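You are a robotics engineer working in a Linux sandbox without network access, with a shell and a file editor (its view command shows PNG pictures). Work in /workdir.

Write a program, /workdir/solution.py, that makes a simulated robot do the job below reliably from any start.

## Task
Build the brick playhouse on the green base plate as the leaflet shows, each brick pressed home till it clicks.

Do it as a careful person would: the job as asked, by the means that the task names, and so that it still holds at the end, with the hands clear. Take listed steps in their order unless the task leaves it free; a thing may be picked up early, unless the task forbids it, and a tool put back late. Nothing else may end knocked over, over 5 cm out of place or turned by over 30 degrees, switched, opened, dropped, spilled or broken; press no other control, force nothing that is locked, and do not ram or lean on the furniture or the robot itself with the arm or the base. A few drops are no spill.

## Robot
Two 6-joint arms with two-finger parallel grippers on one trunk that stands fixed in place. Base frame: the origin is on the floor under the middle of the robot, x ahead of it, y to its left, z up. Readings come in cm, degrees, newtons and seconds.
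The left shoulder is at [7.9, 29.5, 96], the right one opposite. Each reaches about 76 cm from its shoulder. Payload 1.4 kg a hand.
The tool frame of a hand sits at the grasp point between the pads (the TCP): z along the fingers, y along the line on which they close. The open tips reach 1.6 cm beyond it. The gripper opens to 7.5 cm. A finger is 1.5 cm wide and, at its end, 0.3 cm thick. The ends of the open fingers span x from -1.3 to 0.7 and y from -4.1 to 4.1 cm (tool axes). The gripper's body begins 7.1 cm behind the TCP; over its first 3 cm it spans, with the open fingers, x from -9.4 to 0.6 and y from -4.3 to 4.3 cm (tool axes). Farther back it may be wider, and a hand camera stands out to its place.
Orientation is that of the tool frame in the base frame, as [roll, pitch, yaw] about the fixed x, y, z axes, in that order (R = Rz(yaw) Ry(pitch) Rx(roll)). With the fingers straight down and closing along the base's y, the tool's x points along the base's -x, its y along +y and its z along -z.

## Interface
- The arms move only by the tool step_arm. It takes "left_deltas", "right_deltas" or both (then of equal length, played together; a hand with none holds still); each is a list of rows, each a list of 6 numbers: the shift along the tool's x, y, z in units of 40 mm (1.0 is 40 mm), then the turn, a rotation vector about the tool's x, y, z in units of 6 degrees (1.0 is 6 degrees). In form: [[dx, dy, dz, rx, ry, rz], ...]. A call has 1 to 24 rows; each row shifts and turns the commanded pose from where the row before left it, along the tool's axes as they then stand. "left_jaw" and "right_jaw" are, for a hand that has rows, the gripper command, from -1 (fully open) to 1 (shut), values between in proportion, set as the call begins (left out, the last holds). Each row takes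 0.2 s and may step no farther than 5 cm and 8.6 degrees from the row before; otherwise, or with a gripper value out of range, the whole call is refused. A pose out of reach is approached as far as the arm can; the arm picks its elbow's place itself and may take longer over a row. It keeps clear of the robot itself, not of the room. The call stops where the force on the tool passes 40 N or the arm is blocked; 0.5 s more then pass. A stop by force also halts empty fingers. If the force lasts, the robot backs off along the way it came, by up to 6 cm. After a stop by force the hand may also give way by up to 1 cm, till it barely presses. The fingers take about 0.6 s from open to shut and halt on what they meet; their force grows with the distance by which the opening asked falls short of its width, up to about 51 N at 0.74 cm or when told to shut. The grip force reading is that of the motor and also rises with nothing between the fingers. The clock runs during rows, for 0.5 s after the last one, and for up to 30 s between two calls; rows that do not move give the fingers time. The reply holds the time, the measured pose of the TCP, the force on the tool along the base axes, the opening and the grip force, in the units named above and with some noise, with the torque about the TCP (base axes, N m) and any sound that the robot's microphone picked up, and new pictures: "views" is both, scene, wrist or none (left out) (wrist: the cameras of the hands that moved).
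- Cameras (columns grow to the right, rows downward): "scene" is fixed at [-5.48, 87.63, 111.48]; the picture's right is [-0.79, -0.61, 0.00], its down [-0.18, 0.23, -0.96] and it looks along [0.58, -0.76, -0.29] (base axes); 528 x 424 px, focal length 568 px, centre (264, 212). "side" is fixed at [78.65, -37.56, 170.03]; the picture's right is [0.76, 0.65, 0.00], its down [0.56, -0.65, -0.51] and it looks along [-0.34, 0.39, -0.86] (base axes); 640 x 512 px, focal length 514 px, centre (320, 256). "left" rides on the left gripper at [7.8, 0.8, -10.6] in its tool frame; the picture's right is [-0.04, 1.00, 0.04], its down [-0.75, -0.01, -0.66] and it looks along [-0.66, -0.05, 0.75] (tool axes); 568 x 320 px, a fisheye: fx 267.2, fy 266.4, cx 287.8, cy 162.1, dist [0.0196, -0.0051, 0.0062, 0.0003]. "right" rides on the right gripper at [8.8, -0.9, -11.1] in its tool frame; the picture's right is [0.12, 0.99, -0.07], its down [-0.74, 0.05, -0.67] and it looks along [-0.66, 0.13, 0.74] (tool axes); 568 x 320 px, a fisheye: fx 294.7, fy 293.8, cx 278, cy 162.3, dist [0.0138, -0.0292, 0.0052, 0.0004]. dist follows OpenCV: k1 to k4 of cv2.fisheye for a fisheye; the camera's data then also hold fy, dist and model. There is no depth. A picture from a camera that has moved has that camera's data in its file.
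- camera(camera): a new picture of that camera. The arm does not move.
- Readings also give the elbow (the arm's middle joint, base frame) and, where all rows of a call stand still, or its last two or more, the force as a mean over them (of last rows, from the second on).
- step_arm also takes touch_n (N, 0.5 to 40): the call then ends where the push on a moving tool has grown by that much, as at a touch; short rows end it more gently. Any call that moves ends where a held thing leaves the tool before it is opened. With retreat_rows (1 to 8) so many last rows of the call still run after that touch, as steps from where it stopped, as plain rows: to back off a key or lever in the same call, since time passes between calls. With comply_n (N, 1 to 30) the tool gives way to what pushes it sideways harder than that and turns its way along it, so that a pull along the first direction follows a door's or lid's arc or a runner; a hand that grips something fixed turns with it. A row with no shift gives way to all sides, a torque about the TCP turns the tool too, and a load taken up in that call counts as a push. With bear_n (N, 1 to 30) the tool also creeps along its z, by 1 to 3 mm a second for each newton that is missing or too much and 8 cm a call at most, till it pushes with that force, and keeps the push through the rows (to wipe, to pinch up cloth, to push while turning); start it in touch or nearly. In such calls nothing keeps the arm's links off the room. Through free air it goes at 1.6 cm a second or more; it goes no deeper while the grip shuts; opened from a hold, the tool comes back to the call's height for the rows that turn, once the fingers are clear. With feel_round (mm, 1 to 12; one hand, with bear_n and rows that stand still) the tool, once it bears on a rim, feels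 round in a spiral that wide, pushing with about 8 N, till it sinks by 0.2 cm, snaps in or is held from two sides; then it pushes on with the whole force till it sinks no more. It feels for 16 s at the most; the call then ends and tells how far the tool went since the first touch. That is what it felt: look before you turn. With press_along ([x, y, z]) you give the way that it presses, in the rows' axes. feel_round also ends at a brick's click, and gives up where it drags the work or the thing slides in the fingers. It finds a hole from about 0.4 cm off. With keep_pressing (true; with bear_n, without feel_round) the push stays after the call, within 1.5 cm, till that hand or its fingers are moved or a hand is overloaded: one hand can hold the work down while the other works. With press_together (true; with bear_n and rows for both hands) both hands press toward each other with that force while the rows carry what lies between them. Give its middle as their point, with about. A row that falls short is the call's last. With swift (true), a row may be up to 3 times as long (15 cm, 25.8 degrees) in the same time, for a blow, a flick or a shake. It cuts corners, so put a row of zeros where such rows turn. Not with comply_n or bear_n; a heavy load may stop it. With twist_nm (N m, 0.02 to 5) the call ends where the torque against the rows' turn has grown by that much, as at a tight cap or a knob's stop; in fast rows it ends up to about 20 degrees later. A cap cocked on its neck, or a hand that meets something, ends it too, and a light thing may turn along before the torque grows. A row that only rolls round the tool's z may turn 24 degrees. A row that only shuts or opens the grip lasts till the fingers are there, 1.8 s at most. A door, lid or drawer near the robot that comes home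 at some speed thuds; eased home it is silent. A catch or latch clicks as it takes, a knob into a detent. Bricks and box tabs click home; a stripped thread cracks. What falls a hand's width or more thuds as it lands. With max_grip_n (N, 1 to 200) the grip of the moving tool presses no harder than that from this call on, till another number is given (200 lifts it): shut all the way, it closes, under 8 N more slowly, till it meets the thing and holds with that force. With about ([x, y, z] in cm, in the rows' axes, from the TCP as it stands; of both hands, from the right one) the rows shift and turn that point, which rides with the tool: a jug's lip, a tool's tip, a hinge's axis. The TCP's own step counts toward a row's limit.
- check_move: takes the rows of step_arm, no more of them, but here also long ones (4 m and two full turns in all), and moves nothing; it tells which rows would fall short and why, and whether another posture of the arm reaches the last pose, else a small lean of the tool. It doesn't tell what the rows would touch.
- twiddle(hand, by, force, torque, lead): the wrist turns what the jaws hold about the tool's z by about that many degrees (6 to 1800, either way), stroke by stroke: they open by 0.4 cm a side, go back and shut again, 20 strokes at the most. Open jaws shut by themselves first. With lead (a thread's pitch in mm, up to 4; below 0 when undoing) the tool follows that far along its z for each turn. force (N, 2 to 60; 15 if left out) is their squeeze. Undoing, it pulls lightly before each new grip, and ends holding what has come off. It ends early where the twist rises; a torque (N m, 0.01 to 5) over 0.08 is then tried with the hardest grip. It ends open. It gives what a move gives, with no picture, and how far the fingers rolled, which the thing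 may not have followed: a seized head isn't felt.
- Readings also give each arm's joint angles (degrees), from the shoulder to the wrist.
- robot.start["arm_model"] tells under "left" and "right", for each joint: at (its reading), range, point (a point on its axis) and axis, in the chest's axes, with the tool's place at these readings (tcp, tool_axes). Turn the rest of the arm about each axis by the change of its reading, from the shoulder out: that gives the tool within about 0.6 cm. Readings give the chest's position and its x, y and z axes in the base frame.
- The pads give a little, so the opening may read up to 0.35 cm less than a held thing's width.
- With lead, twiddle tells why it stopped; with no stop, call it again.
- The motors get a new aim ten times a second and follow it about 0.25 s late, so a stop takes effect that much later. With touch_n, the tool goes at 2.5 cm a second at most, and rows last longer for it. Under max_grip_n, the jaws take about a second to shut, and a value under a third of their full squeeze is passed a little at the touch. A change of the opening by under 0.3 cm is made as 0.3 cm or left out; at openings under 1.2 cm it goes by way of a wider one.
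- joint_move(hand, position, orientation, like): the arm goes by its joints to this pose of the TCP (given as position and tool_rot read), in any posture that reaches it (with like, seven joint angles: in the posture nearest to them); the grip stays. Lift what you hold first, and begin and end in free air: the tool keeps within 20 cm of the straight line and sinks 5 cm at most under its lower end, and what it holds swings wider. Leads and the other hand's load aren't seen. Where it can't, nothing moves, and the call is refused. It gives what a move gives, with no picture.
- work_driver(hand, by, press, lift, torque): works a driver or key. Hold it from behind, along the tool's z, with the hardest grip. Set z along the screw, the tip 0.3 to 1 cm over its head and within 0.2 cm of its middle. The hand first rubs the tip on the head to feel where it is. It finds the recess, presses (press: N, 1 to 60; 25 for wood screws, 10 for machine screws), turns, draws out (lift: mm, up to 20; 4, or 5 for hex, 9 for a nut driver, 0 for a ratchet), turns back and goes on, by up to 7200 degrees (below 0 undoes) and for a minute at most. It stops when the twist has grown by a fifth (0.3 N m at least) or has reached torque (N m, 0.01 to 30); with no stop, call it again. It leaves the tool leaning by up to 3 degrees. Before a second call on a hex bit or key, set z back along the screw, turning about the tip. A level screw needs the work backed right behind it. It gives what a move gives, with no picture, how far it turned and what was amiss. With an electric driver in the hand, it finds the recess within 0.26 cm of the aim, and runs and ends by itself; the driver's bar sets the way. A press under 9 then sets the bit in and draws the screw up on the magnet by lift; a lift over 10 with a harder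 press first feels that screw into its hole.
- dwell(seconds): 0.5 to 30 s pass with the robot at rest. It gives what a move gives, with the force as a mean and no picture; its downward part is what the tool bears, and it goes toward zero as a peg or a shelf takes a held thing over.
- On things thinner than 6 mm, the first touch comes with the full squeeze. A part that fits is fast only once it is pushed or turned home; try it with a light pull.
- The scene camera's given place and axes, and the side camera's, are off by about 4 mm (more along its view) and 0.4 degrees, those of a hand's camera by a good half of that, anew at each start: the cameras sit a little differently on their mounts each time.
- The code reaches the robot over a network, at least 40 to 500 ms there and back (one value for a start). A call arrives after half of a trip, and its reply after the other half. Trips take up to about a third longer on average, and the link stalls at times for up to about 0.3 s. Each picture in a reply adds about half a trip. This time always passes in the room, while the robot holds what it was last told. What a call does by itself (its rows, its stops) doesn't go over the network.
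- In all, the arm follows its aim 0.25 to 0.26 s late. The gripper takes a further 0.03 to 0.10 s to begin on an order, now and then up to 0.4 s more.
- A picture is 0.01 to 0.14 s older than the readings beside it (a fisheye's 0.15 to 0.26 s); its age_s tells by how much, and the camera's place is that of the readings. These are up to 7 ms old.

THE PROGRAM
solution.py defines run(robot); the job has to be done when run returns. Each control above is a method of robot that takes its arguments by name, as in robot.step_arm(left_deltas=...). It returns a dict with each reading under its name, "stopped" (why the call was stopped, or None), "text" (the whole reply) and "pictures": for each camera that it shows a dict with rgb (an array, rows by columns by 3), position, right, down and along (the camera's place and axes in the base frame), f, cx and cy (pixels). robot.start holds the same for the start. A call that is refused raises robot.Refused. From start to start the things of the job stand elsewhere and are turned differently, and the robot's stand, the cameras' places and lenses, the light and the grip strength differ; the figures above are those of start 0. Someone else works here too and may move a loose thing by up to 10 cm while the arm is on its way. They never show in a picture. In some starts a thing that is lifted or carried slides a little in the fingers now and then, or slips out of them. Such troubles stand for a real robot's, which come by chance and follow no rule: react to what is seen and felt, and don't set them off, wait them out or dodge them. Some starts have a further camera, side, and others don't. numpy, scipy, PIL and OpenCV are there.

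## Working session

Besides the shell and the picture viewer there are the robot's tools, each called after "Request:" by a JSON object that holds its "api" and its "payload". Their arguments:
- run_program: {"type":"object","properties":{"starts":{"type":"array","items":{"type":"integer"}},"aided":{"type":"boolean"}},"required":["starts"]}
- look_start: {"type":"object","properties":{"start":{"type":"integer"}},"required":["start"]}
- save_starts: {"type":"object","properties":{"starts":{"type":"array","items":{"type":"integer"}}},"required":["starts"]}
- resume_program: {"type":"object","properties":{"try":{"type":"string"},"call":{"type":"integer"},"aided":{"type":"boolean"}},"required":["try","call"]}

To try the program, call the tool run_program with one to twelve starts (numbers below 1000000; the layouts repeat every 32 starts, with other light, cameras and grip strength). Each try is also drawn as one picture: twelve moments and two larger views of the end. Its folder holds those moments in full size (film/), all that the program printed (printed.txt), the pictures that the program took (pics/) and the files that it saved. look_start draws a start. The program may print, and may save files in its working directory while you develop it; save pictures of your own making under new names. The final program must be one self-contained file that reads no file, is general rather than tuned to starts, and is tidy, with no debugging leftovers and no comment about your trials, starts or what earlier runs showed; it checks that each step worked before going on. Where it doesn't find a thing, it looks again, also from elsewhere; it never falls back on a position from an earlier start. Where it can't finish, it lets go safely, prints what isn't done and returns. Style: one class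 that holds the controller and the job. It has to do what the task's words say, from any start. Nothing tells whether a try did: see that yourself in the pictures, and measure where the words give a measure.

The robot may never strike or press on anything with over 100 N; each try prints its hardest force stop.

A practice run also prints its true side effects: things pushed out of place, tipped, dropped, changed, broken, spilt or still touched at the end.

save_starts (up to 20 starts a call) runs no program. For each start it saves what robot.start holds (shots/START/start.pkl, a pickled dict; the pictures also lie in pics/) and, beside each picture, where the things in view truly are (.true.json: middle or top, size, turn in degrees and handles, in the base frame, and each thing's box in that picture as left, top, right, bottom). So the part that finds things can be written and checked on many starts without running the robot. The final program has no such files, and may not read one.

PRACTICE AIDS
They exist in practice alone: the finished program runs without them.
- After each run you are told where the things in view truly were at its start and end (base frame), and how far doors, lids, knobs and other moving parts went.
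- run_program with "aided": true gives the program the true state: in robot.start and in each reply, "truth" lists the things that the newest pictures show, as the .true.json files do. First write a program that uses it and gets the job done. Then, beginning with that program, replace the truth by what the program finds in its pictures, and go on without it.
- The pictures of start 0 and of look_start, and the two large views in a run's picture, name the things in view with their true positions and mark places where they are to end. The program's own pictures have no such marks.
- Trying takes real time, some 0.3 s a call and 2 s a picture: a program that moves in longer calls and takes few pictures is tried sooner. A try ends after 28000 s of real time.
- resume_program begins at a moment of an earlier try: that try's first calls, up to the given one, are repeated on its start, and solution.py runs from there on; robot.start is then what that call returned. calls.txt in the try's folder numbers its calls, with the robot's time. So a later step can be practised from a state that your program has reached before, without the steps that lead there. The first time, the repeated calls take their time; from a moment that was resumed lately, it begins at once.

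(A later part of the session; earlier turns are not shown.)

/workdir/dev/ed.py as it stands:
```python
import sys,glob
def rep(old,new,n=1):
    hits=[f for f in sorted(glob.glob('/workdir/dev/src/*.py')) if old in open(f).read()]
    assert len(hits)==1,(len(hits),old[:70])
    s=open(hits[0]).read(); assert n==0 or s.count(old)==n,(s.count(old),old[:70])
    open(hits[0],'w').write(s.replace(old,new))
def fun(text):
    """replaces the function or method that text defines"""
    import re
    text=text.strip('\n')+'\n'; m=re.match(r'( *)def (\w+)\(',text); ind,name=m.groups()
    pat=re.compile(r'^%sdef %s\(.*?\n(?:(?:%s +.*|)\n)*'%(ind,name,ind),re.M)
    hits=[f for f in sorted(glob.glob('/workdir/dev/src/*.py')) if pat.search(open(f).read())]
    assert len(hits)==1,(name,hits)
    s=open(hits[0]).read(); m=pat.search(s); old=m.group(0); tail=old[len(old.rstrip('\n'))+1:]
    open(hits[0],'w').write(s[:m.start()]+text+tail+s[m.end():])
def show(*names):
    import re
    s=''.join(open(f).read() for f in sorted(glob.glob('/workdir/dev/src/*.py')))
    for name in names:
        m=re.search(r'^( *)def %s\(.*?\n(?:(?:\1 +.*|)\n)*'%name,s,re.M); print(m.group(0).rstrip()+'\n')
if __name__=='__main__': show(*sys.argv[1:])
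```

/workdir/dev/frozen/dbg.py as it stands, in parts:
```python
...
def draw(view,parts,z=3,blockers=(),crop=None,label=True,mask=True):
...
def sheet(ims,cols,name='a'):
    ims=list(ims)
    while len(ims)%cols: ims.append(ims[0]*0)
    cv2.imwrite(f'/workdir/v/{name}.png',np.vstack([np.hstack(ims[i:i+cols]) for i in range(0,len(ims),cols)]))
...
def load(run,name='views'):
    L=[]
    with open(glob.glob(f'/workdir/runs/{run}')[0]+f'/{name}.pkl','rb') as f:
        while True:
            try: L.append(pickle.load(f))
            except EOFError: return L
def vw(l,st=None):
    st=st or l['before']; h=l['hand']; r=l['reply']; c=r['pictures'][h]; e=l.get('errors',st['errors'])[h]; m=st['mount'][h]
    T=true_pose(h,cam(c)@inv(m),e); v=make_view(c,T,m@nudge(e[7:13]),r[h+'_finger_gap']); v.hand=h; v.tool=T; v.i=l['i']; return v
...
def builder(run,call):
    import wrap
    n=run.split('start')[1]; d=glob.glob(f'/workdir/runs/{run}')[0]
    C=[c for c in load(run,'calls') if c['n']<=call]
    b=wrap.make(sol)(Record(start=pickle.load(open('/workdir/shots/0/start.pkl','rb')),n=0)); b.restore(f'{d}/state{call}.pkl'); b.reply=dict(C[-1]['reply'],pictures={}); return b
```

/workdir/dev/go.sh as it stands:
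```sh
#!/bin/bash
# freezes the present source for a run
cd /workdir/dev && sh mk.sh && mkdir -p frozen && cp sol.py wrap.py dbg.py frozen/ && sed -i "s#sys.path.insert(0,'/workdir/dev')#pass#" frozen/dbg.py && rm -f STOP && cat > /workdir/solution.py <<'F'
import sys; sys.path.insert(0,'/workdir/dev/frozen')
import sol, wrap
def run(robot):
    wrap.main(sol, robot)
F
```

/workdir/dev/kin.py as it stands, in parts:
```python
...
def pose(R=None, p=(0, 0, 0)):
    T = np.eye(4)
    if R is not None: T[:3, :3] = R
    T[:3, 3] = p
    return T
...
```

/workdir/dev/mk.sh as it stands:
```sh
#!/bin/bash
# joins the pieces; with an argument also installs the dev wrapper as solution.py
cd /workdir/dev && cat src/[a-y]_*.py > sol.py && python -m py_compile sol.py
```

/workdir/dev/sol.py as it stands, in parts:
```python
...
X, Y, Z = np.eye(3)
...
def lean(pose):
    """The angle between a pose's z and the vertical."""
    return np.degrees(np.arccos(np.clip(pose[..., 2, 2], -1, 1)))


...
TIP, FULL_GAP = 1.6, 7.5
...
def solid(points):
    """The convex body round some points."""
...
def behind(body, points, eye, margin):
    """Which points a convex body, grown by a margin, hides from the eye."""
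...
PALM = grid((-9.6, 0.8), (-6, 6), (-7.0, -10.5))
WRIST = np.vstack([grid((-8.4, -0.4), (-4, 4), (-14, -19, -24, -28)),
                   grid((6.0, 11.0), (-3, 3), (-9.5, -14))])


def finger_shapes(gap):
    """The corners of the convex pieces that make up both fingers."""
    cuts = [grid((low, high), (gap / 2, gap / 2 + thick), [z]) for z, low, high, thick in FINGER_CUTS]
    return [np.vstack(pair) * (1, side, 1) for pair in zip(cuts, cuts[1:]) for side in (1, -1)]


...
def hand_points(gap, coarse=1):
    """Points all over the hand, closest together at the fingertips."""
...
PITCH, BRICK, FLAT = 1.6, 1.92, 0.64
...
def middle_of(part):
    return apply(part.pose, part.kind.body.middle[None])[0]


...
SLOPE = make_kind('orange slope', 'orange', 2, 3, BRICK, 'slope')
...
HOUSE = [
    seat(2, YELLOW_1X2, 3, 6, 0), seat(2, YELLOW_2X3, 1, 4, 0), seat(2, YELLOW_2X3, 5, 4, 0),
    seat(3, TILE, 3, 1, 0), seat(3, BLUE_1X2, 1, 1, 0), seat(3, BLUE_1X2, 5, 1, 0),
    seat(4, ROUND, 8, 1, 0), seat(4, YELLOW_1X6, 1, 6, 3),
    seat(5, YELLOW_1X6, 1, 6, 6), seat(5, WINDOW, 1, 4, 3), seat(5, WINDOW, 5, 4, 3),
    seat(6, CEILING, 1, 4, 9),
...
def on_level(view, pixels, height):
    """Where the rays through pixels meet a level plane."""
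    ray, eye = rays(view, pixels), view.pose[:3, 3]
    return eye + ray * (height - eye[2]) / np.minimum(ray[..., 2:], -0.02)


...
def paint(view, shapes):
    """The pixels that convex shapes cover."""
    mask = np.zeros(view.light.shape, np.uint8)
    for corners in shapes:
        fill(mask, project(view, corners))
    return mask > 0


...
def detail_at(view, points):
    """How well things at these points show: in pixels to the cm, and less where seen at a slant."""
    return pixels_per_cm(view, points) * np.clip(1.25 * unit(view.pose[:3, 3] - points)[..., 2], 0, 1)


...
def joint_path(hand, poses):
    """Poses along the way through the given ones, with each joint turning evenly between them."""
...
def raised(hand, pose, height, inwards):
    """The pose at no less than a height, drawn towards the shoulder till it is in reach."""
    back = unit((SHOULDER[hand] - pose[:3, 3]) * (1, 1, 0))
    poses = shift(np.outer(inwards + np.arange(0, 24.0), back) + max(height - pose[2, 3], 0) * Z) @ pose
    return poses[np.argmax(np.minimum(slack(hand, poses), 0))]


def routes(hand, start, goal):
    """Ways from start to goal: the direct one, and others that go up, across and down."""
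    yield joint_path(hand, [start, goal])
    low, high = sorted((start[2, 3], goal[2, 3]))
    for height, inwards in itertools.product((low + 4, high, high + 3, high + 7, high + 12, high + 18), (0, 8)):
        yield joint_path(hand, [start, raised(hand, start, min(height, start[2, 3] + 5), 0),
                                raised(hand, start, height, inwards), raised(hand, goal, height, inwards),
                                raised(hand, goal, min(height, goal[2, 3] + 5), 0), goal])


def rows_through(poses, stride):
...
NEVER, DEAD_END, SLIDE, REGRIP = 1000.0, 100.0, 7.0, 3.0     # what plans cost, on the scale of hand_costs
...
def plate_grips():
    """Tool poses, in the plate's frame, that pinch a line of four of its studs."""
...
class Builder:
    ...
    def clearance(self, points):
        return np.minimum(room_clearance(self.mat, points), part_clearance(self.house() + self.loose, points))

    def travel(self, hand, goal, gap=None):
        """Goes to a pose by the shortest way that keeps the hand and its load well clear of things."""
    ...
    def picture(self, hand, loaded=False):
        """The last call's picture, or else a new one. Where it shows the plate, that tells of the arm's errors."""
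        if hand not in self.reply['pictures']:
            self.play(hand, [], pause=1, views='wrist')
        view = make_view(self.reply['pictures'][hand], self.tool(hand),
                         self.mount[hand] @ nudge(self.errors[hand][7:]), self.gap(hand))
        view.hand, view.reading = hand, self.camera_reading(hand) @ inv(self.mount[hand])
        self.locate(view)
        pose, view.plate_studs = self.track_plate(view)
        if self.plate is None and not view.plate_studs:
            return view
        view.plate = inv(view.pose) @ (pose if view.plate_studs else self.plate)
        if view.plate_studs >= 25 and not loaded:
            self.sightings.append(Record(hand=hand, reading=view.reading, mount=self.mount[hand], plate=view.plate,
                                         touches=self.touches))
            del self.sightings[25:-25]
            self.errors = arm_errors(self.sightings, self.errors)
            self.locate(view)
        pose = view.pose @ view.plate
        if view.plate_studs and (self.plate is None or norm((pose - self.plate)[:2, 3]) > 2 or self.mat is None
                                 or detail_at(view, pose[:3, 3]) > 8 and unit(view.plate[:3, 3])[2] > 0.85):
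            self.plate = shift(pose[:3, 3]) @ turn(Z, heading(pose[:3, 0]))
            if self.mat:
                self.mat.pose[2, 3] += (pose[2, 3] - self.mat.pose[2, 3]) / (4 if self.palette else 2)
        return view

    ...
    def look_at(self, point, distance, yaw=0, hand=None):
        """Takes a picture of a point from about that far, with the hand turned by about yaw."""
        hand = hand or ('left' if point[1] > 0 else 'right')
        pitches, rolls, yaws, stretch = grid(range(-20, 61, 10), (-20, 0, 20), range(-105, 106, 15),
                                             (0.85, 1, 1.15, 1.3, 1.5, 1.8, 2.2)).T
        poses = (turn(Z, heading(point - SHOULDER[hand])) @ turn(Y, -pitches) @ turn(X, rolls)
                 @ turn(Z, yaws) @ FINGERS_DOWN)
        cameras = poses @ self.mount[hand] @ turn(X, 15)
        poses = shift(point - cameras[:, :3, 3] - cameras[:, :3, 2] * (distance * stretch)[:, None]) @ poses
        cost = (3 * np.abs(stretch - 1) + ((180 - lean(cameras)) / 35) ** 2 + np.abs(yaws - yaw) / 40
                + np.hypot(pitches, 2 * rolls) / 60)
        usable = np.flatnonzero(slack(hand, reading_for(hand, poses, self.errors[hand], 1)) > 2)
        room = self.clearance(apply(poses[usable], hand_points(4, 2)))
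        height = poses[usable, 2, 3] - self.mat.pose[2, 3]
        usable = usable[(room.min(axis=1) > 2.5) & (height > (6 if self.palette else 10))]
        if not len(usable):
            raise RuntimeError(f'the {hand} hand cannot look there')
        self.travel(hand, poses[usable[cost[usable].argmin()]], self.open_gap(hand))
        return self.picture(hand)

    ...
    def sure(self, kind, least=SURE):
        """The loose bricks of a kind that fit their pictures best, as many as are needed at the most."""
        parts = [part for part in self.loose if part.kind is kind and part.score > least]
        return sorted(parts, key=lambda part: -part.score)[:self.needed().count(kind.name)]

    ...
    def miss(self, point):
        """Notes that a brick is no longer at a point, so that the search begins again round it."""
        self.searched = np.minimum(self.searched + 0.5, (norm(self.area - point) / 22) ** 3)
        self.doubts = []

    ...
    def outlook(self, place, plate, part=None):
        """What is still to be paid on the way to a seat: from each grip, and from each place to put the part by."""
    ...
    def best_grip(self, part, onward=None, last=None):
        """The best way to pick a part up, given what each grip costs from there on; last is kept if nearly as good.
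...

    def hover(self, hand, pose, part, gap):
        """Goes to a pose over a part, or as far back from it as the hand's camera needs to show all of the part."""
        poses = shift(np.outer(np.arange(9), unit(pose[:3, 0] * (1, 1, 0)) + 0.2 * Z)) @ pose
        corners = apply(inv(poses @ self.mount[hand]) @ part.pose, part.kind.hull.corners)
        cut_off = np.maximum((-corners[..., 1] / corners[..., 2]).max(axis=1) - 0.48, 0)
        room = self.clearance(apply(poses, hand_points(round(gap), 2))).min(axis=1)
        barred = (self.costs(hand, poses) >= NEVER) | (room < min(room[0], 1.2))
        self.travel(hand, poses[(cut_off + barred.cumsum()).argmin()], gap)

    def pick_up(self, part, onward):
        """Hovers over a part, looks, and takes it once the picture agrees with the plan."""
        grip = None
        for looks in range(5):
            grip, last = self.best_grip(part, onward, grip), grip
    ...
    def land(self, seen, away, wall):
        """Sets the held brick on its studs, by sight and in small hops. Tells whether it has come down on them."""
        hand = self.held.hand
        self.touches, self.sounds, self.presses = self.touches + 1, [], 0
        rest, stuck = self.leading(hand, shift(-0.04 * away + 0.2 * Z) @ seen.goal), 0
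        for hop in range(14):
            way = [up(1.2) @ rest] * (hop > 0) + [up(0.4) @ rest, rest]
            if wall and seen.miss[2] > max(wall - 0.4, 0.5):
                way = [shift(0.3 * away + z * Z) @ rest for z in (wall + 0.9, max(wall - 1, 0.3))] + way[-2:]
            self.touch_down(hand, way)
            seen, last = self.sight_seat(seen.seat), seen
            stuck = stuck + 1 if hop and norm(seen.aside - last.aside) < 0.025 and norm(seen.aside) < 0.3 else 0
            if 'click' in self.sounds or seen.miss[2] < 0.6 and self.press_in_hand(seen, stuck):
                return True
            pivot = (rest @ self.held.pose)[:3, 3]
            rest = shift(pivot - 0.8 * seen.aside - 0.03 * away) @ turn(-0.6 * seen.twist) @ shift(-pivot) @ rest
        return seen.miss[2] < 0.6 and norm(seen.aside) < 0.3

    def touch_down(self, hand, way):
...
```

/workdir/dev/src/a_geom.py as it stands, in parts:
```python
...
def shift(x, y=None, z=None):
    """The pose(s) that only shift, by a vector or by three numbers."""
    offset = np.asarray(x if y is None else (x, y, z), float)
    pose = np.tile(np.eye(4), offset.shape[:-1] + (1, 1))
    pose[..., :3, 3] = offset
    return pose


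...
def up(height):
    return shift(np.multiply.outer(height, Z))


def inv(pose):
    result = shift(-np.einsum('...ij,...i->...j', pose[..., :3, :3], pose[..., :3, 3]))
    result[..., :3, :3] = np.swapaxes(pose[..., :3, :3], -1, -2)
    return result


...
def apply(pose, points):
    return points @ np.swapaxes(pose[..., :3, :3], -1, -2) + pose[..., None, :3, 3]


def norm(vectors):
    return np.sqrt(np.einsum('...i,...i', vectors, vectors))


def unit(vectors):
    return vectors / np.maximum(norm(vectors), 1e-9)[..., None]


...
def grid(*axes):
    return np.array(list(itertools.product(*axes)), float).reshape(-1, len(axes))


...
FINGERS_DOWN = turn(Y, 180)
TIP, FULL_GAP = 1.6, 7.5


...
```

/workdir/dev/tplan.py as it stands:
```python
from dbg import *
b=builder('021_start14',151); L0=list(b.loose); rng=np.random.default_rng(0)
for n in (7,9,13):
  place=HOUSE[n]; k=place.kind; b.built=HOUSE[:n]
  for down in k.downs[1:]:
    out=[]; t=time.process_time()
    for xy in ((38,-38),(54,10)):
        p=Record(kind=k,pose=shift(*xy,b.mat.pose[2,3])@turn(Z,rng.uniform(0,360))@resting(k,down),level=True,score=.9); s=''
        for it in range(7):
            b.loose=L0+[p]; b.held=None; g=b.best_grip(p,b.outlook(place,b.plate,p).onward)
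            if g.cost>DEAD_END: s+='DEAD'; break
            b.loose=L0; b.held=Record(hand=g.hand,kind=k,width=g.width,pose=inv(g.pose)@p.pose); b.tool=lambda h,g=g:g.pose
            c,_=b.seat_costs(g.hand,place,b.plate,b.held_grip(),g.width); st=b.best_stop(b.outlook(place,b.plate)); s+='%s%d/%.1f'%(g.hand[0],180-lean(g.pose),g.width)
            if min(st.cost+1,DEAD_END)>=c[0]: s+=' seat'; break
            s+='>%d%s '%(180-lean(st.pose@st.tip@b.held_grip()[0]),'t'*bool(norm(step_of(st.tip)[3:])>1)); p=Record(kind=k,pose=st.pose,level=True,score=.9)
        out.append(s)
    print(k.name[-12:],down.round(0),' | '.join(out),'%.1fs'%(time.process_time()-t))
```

View /workdir/v/a.png

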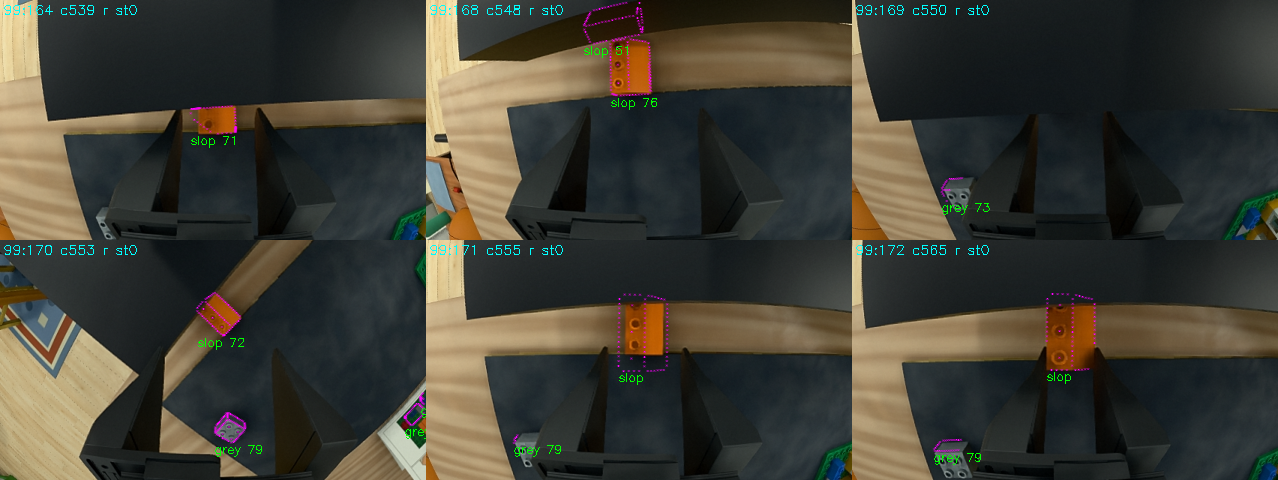

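```bash
cd /workdir/dev; grep -c "pitch / 40\|self.keep_free, points, 7.5\|unclaimed\|flat_view" sol.py; python ed.py in_sight past_hand paint project silhouette visible_features fit off_leaflet off_mat; cat tsite.py
```

```text
7
def in_sight(view, points, blockers, margin=0.1):
    """Which points are in the picture, hidden neither by the hand nor by the blockers."""
    eye, seen = view.pose[:3, 3], sample(view.open.view(np.uint8), project(view, points)) > 0
    if seen.any():
        centre = points.mean(axis=0)
        spread = norm(points - centre).max()
        for part in blockers:
            if norm(np.cross(middle_of(part) - eye, unit(centre - eye))) < spread + part.kind.hull.radius:
                local = apply(inv(part.pose), np.vstack([points, eye]))
                seen &= ~behind(part.kind.hull, local[:-1], local[-1], margin)
    return seen

def past_hand(view, gap):
    """The pixels that show neither the hand, with its fingers that far apart, nor the lens's dim rim."""
    shapes = finger_shapes(gap) + [PALM]
    hand = paint(view, [apply(view.tool, np.vstack([s, (s + s[:, None]).reshape(-1, 3) / 2])) for s in shapes])
    rows, columns = np.indices(hand.shape)
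    hand |= np.hypot(columns - view.lens['cx'], rows - view.lens['cy']) > 1.05 * view.lens['f']
    return ndimage.binary_erosion(~hand, iterations=3)

def paint(view, shapes):
    """The pixels that convex shapes cover."""
    mask = np.zeros(view.light.shape, np.uint8)
    for corners in shapes:
        fill(mask, project(view, corners))
    return mask > 0

def project(view, points):
    lens, local = view.lens, (points - view.pose[:3, 3]) @ view.pose[:3, :3]
    off_axis = np.hypot(local[..., 0], local[..., 1]) + 1e-9
    scale = bend(lens, np.minimum(np.arctan2(off_axis, local[..., 2]), 1.45)) / off_axis
    return local[..., :2] * scale[..., None] * (lens['f'], lens['fy']) + (lens['cx'], lens['cy'])

def silhouette(view, part):
    return paint(view, [apply(part.pose, part.kind.body.corners), *apply(part.pose, part.kind.stud_shapes)])

def visible_features(view, part, blockers):
    """A part's edge points with their directions and which of them outline it, and its stud tops."""
    kind, eye = part.kind, (inv(part.pose) @ view.pose)[:3, 3]
    points, along, first, second = np.moveaxis(kind.edges, 1, 0)
    to_eye = unit(eye - points)
    least, most = np.sort([(first * to_eye).sum(axis=1), (second * to_eye).sum(axis=1)], axis=0)
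    outline = (least <= 0) & (most > 0)
    keep = outline | (least > 0.15) & ((first * second).sum(axis=1) < 0.9)
    along = along * np.sign((np.cross(along, first + second) * to_eye).sum(axis=1, keepdims=True))
    studs = kind.studs[unit(eye - kind.studs)[:, 2] > 0.35]
    if len(kind.studs) and eye[2] > kind.size[2]:
        for height in kind.size[2] + STUD_HEIGHT * np.array([0.4, 1]):
            passing = points + to_eye * (height - points[:, 2:]) / to_eye[:, 2:]
            keep &= norm((passing[:, None] - kind.studs)[..., :2]).min(axis=1) > STUD_RADIUS + 0.08
    points, along, studs = apply(part.pose, points[keep]), along[keep] @ part.pose[:3, :3].T, apply(part.pose, studs)
    seen, studs_seen = np.split(in_sight(view, np.vstack([points, studs]), blockers), [len(points)])
    return points[seen], along[seen], outline[keep][seen], studs[studs_seen]

def fit(view, parts, frame, spread, blockers, reach, evidence=None):
    """Moves parts as one body till their edges and studs lie on those of the picture.

    spread tells how far the six numbers of that motion, in frame, are in doubt. Gives the motion
    and how well outlines, inner edges and studs agree afterwards, or None if too little is in sight.
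    """
    features = [visible_features(view, part, [p for p in (*parts, *blockers) if p is not part])
                for part in parts]
    points, along, outline, studs = (np.concatenate(column) for column in zip(*features))
    if len(points) + len(studs) < 10:
        return None
    model, count = np.vstack([points, studs]), len(points)
    scale, step = np.median(pixels_per_cm(view, model)), np.zeros(6)
    prior = np.diag(1 / np.square(spread))
    for window in np.geomspace(max(reach * scale, 2.5), 1.5, 4 + int(2 * reach)):
        motions = frame @ nudge(step + 0.01 * np.eye(7, 6)) @ inv(frame)
        moved = apply(motions, model)
        pixels = project(view, moved)
        slopes = np.moveaxis(pixels[:6] - pixels[6], 0, -1) / 0.01
        normal, distance, edge_strength = find_edges(view, moved[6, :count], along @ motions[6, :3, :3].T,
                                                     outline, evidence, window)
        offset, stud_strength = find_studs(view, moved[6, count:], (motions[6] @ parts[0].pose)[:3, :2].T,
                                           np.clip(window / scale, 0.15, 0.55))
        trust = np.where(outline, 1, 0.5 if window < 2 else 0.15) * edge_strength ** 2
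        trust = np.concatenate([trust, np.repeat(stud_strength ** 2, 2) * (4 if window / scale < 0.6 else 0)])
        matrix = np.vstack([np.einsum('ni,nij->nj', normal, slopes[:count]), slopes[count:].reshape(-1, 6)])
        wanted = np.concatenate([distance, offset.ravel()]) + matrix @ step
        for tolerance in (window, window / 2, window / 4, window / 4):
            weighted = matrix.T * trust / (1 + ((wanted - matrix @ step) / tolerance) ** 2) / 0.5 ** 2
            step = np.linalg.solve(weighted @ matrix + prior, weighted @ wanted)
    misses = wanted - matrix @ step
    edges = edge_strength * np.exp(-0.5 * (misses[:count] / 0.7) ** 2)
    return Record(motion=frame @ nudge(step) @ inv(frame), step=step, outline=edges[outline], inner=edges[~outline],
                  studs=stud_strength * np.exp(-0.5 * (norm(misses[count:].reshape(-1, 2)) / 0.9) ** 2))

def off_leaflet(mat, points):
    """How far points are from where the leaflet may stand, leaning back behind the mat."""
    x, y, z = np.moveaxis((points - mat.pose[:3, 3]) @ mat.pose[:3, :3], -1, 0)
    angle = np.radians(LEAFLET_LEAN)
    return np.maximum((mat.half[0] + 0.8 - x) * np.cos(angle) + z * np.sin(angle), np.abs(y) - 0.9 * mat.half[1])

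def off_mat(mat, points):
    """How far points are beyond the mat's edge; below zero they are over it."""
    local = (points - mat.pose[:3, 3]) @ mat.pose[:3, :2]
    return np.maximum(np.abs(local[..., 0]) - mat.half[0], np.abs(local[..., 1]) - mat.half[1])

from dbg import *
def world(n):
    st=pickle.load(open(f'/workdir/shots/{n}/start.pkl','rb'))
    b=Builder(Record(start=st)); T={}
    for f in glob.glob(f'/workdir/shots/{n}/pics/*.true.json'):
        j=json.load(open(f)); j=j if isinstance(j,list) else j['things']
        for t in j: T[(t['name'],tuple(t.get('centre') or t.get('middle') or t.get('top')))]=t
    return b,list(T.values())
if __name__=='__main__':
  for n in range(32):
    b,T=world(n)
    if n==0: print([t for t in T if t['name'] not in NAMES][:3])
    P=[tpart(t) for t in T if t['name'] in NAMES]; pl=[p for p in P if p.kind is PLATE]
    if not pl: print(n,'no plate'); continue
    b.plate=pl[0].pose; b.loose=[p for p in P if p.kind is not PLATE]
    b.mat=Record(pose=shift(b.plate[:3,3]),half=np.array([16,42]))
    out=[]
    for d in (0,4,8,12,16,20):
        S=shift(-d,0,0)@b.plate@turn(Z,np.arange(0,360,15)); c=b.site_costs(S); out.append('%4.0f/%2.0f@%3d'%(min(c[0],c[12]),c.min(),heading(S[c.argmin(),:3,0])%360))
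    print('%2d'%n,b.plate[:2,3].round(0),'%4d'%heading(b.plate[:3,0]),*out)
```

```bash
cd /workdir/dev; python - <<'EOF'
from ed import *
rep('''TIP, FULL_GAP = 1.6, 7.5
''','''TIP, FULL_GAP = 1.6, 7.5
''')
rep('''def finger_shapes(gap):''','''BEAM = solid(grid((-20, 16.2), (-42.5, 42.5), (79.8, 85.2)))       # what the arms stand on


def finger_shapes(gap):''')
s=open('src/a_geom.py').read().replace("(-9.5, -14))])\n\n\nBEAM","(-9.5, -14))])\nBEAM"); open('src/a_geom.py','w').write(s)
fun('''
def past_hand(view, gap):
    """The pixels that show neither the robot, with its fingers that far apart, nor the lens's dim rim."""
    shapes = finger_shapes(gap) + [PALM]
    hand = paint(view, [apply(view.tool, np.vstack([s, (s + s[:, None]).reshape(-1, 3) / 2])) for s in shapes])
    rows, columns = np.indices(hand.shape)
    hand |= np.hypot(columns - view.lens['cx'], rows - view.lens['cy']) > 1.05 * view.lens['f']
    below = on_level(view, np.dstack([columns, rows]).reshape(-1, 2), BEAM.corners[:, 2].min() - 4)
    hand |= behind(BEAM, below, view.pose[:3, 3], 0).reshape(hand.shape)
    return ndimage.binary_erosion(~hand, iterations=3)
''')
fun('''
    def hover(self, hand, pose, part, gap):
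        """Goes to a pose over a part, or as far from it as the hand's camera needs to show all of the part."""
        back, higher = grid(sorted(range(-6, 9), key=abs), (0, 2, 4, 6)).T
        poses = shift(np.outer(back, unit(pose[:3, 0] * (1, 1, 0)))) @ up(higher + 0.2 * np.abs(back)) @ pose
        cameras, corners = poses @ self.mount[hand], apply(part.pose, part.kind.hull.corners)
        rays = apply(inv(cameras), corners)
        costs = np.maximum((-rays[..., 1] / rays[..., 2]).max(axis=1) - 0.48, 0) + np.hypot(back, 1.5 * higher) / 100
        costs += [behind(BEAM, corners, eye, 0.2).mean() for eye in cameras[:, :3, 3]]
        room = self.clearance(apply(poses, hand_points(round(gap), 2))).min(axis=1)
        costs += 2 * ((self.costs(hand, poses) >= NEVER) | (room < min(room[0], 1.2)))
        self.travel(hand, poses[costs.argmin()], gap)
''')
rep('''                + np.hypot(pitches, 2 * rolls) / 60)
''','''                + np.hypot(pitches, 2 * rolls) / 60 + 4 * behind(BEAM, (poses @ self.mount[hand])[:, :3, 3], point, 2))
''')
fun('''
def routes(hand, start, goal):
    """Ways from start to goal: the direct one, and others that go up, across and down."""
    yield joint_path(hand, [start, goal])
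    low, high = sorted((start[2, 3], goal[2, 3]))
    for height, inwards in itertools.product((low + 4, high, high + 3, high + 7, high + 12, high + 18), (0, 8, -8)):
        out, back = ([end, raised(hand, end, min(height, end[2, 3] + 5), min(inwards / 3, 0)),
                      raised(hand, end, height, inwards)] for end in (start, goal))
        yield joint_path(hand, out + back[::-1])
''')
EOF
sh mk.sh; python ed.py on_level; python - <<'EOF'
from dbg import *
for r in (102,113,119,125):
    L=load(f'024_start{r}'); prev=None
    for l in L[:45]:
        t=[t for t in l['reply'].get('truth',[]) if 'base plate' in t['name']]
        if t and l['plate'] is not None and l['studs']:
            e=l['plate'][:2,3]-t[0]['centre'][:2]; v=vw(l)
            if norm(e)>1.0 and (prev is None or norm(prev-l['plate'][:2,3])>.01): print(r,l['i'],l['hand'][0],'studs',l['studs'],e,'detail %.1f'%detail_at(v,np.array(t[0]['centre'])),'cos %.2f'%unit(apply(inv(v.pose),np.array([t[0]['centre']]))[0])[2])
        prev=None if l['plate'] is None else l['plate'][:2,3]
EOF
```

```text
def on_level(view, pixels, height):
    """Where the rays through pixels meet a level plane."""
    ray, eye = rays(view, pixels), view.pose[:3, 3]
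    return eye + ray * (height - eye[2]) / np.minimum(ray[..., 2:], -0.02)

102 1 r studs 55 [-0.17 -1.62] detail 4.0 cos 0.98
102 13 l studs 52 [-0.37  1.63] detail 3.1 cos 0.56
102 14 r studs 54 [-2.03 -0.23] detail 5.1 cos 0.96
113 0 l studs 23 [-1.22 -0.79] detail 4.1 cos 0.97
113 16 l studs 19 [-1.59  3.23] detail 3.3 cos 0.52
125 1 r studs 53 [-0.63  0.85] detail 5.1 cos 1.00
125 42 l studs 32 [-0.48 -3.2 ] detail 3.3 cos 0.83
```

```bash
cd /workdir/dev; python - <<'EOF'
from ed import *
rep('''        if view.plate_studs and (self.plate is None or norm((pose - self.plate)[:2, 3]) > 2 or self.mat is None
                                 or detail_at(view, pose[:3, 3]) > 8 and unit(view.plate[:3, 3])[2] > 0.85):
''','''        detail, central = detail_at(view, pose[:3, 3]), unit(view.plate[:3, 3])[2] > 0.85
        doubt = 5 if detail < 6 else 0 if detail > 8 and central else 2
        if view.plate_studs and (self.mat is None or norm((pose - self.plate)[:2, 3]) > doubt):
''')
EOF
cd ..; cat > hops <<'EOF'
#!/usr/bin/env python3
"""hops run:seat ...: aside x,y / height / rot for each landing picture"""
import sys,re,glob
for a in sys.argv[1:]:
    r,n=a.split(':'); T=open(glob.glob(f'/workdir/runs/{r}')[0]+'/log.txt').read()
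    blk=[b for b in re.split(r'(?m)^(?=\[\d+\|\d+\] ===)',T)[1:] if re.match(r'\S+ === %s '%n,b)][-1]; out=[]
    for l in blk.split('\n'):
        m=re.match(r'\[\d+\|(\d+)\] +seat \[(.*?)\] aside \[(.*?)\] rot \[(.*?)\] Fz (\S+)',l)
        if m: z=float(m[2].split()[2]); x,y=map(float,m[3].split()); t=max(map(float,m[4].split()),key=abs); out.append(('P' if float(m[5])>12 else '')+'%d,%d/%d'%(100*x,100*y,100*z)+('r%.1f'%t if abs(t)>1 else '')); last=m[1]
        elif 'heard' in l: out.append(l.split('heard ')[1])
    print(a,blk.split('\n')[0].split(' t ')[0][-22:],'pic<',last,':',' '.join(out))
EOF
chmod +x hops; ./hops 024_start101:{9,12} 024_start119:{4,17} 024_start125:12 024_start99:{7,9} 024_start110:4 024_start102:0 024_start115:5
```

```text
024_start101:9 86] === 9 white window pic< 100 : -27,-38/244 2,4/38 P2,4/36 0,8/37 P-1,9/36 5,1/37 P5,1/36 5,1/36 P5,2/35 3,-4/35 P2,-4/36 1,-1/21 click
024_start101:12 == 12 yellow 2x3 brick pic< 133 : -12,16/231 -3,22/37 -10,15/36 -4,-10/39 -16,-10/39 -6,-9/39 2,0/40 P1,-1/38 1,3/37 P0,2/38 -5,9/36 -15,12/38 6,-13/38 4,-4/37 P1,-5/37 2,-5/37 P0,-6/37 -1,0/26 click
024_start119:4 ] === 4 blue 1x2 brick pic< 77 : -71,-47/310 -33,17/38 0,11/56 3,1/56 P4,0/56 16,-8/57 4,11/61 2,-8/60 P2,-8/59 -4,-15/59 3,21/62 7,1/60 2,0/60 3,-1/27 click
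024_start119:17 17 dark grey 2x2 brick pic< 209 : -77,13/206r1.5 7,12/45 2,-9/42 P3,-10/37 -4,19/39 -3,-15/41 -8,7/40 -3,3/42 P-2,2/39 -3,2/39 P-2,1/39 1,-11/41 12,0/43 9,8/43 8,6/43 P8,6/42 -19,-7/39 -17,8/41 -4,-2/27 click
024_start125:12 == 12 yellow 2x3 brick pic< 154 : -56,11/219 0,16/36 3,1/35 P7,1/34 0,6/35 P0,6/34 0,5/34 P0,5/35 4,4/34 P8,5/34 10,-5/35 -2,5/34 P2,4/34 -2,0/25 click
024_start99:7 === 7 yellow 1x6 brick pic< 88 : -90,-28/236 -1,-11/34 22,-5/41 6,13/36 -19,1/34 0,5/36 P3,1/33 12,-3/39 5,10/38 6,-9/38 -6,21/39 -8,-5/36 P-7,-5/34 click 17,-2/-5
024_start99:9 97] === 9 white window pic< 109 : -42,-4/215 33,-23/20 -18,17/1r-2.4 -5,3/4r-1.1 P-6,3/5 -25,9/-13 -24,8/-19 -22,8/-14 -21,7/-8 -19,7/-6 click
024_start110:4 ] === 4 blue 1x2 brick pic< 69 : -26,-10/268 8,-24/28 -13,-25/27 -4,7/28 P-2,9/28 -4,9/28 P-3,12/30 -5,16/30 -12,-8/28 3,-1/15 click
024_start102:0 === 0 yellow 1x2 brick pic< 66 : -39,-48/288 15,-17/36 14,-3/37 8,-4/38 P8,-5/38 9,16/37 8,-8/36 9,-2/15 click
024_start115:5 ] === 5 blue 1x2 brick pic< 58 : -10,7/300 13,0/30 -31,-6/50 12,-5/28 -28,1/51 28,-1/32 -48,-8/52 2,1/20 click
```

```bash
cd /workdir/dev; python - <<'EOF'
from ed import *
rep("for hop in range(14):","for hop in range(20):")
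rep('''        return seen.miss[2] < 0.6 and norm(seen.aside) < 0.3
''','''        return seen.miss[2] < 0.6 and stuck > 0
''')
rep('''            pivot = (rest @ self.held.pose)[:3, 3]
            rest = shift(pivot - 0.8 * seen.aside''','''            pivot, gain = (rest @ self.held.pose)[:3, 3], 0.6 if hop else 0.85
            rest = shift(pivot - gain * seen.aside''')
EOF
sh go.sh; python tplan.py; python - <<'EOF'
from dbg import *
b=builder('024_start99',536); place=HOUSE[16]; p=b.sure(SLOPE,.5)[0]
b.follow=lambda h,poses,**k: print('follow',h,len(poses),poses[-1][:3,3],180-lean(poses[-1]))
b.picture=lambda h: None
g=b.best_grip(p,b.outlook(place,b.plate,p).onward); print(g.pose[:3,3]); b.hover(g.hand,up(4)@g.pose,p,5); b.look_at(middle_of(p),20)
L=load('024_start99'); t=time.time(); ims=[draw(vw(L[i]),[],.75) for i in (164,168,170)]; print(time.time()-t); sheet(ims,3)
G=plate_grips(); print([ (round(float(np.degrees(np.arcsin(g[2,0])))),(inv(g)@[*((apply(g,TIP*Z[None])[0,:2]/.8).round()*.8),FLAT,1])[[0,2]].round(2).tolist()) for g in G[:170:24]])
print(G[0].round(2),G[160].round(2))
EOF
```

```text
ow 1x6 brick [0. 0. 1.] r33/1.6>56 r33/1.6>44t l0/1.6 seat | l33/1.6>56 r33/1.6>44t l0/1.6 seat 6.9s
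ow 1x6 brick [0. 1. 0.] r45/2.3>44 l33/1.6>44t l0/1.6 seat | r33/2.3>56 l33/1.6>44t l0/1.6 seat 6.8s
ow 1x6 brick [1. 0. 0.] r33/1.6>44t l0/1.6 seat | l22/1.6>22 l33/1.6>44t l0/1.6 seat 5.4s
white window [0. 0. 1.] r45/1.6>44 r33/1.6>44t l0/3.2 seat | l45/3.2>33t l22/3.2>56t l0/3.2 seat 8.9s
white window [0. 1. 0.] r33/3.2>44t l0/3.2 seat | l22/4.3>22 l33/3.2>44t l0/3.2 seat 6.7s
white window [1. 0. 0.] r33/1.6>44t l0/3.2 seat | l22/1.6>22 l33/1.6>44t l0/3.2 seat 6.6s
orange slope [0. 1. 0.] r33/3.2>44t l11/4.8 seat | l45/3.2>33t l11/4.8 seat 4.8s
orange slope [-0. -1. -0.] r45/3.2>33t r11/4.8 seat | l11/3.2>11 l33/3.2>44t l0/4.8 seat 6.4s
orange slope [1. 0. 0.] r0/4.8>0 r33/4.8>44t r11/4.8 seat | l22/4.8>22 l33/4.8>44t l0/4.8 seat 7.7s
orange slope [-1.  0.  1.] r33/4.8>45t l0/4.8 seat | DEAD 3.1s
[ 17.28 -36.33  74.9 ]
follow left 23 [ 24.  50. 101.] 8.966249373543178e-05
follow right 11 [ 18.28 -36.41  79.1 ] 24.28163557683908
follow right 13 [ 22.38 -34.44  82.95] 27.990856097698497
0.10572409629821777
[(-30, [0.41, 1.71]), (-20, [0.35, 1.69]), (-10, [0.26, 1.66]), (0, [0.0, 1.6]), (10, [-0.26, 1.65]), (20, [0.22, 1.88]), (30, [-0.09, 1.86]), (-30, [0.41, 1.71])]
[[ 0.    1.    0.   -3.2 ]
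 [ 0.87  0.   -0.5  -5.1 ]
 [-0.5   0.   -0.87  2.33]
 [ 0.    0.    0.    1.  ]] [[ 0.    1.    0.    3.2 ]
 [ 0.87  0.    0.5  -5.65]
 [ 0.5   0.   -0.87  2.3 ]
 [ 0.    0.    0.    1.  ]]
```

View /workdir/v/a.png

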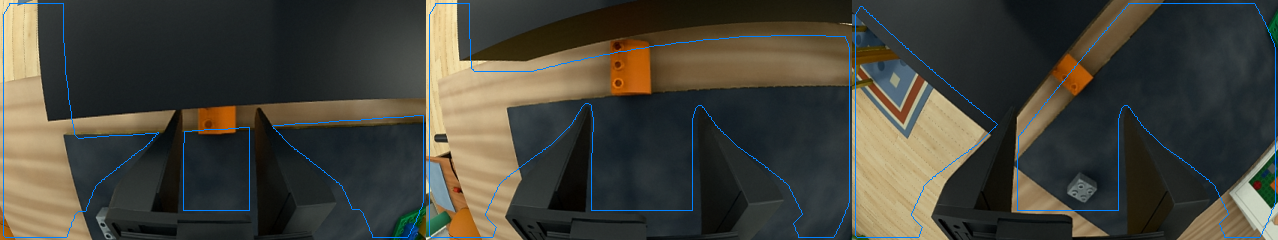

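```bash
cd /workdir/dev; python - <<'EOF'
from ed import *
rep("(-20, 16.2), (-42.5, 42.5), (79.8, 85.2)))   ","(-20, 15.6), (-43.3, 43.3), (80, 85)))")
rep("costs += [behind(BEAM, corners, eye, 0.2).mean() for eye in cameras[:, :3, 3]]","costs += [behind(BEAM, points, eye, 0.2).mean() for eye in cameras[:, :3, 3]]")
rep('''        cameras, corners = poses @ self.mount[hand], apply(part.pose, part.kind.hull.corners)
        rays = apply(inv(cameras), corners)
        costs = np.maximum((-rays[..., 1] / rays[..., 2])''','''        cameras, points = poses @ self.mount[hand], apply(part.pose, part.kind.edges[:, 0])
        seen = apply(inv(cameras), points)
        costs = np.maximum((-seen[..., 1] / seen[..., 2])''')
EOF
sh go.sh; python - <<'EOF'
from dbg import *
b=builder('024_start99',536); place=HOUSE[16]; p=b.sure(SLOPE,.5)[0]
b.follow=lambda h,poses,**k: print('follow',h,len(poses),poses[-1][:3,3],180-lean(poses[-1]))
g=b.best_grip(p,b.outlook(place,b.plate,p).onward); b.hover(g.hand,up(4)@g.pose,p,5)
EOF
```

```text
follow left 23 [ 24.  50. 101.] 8.966249373543178e-05
follow right 9 [ 22.26 -36.73  79.9 ] 24.28164045682297
```

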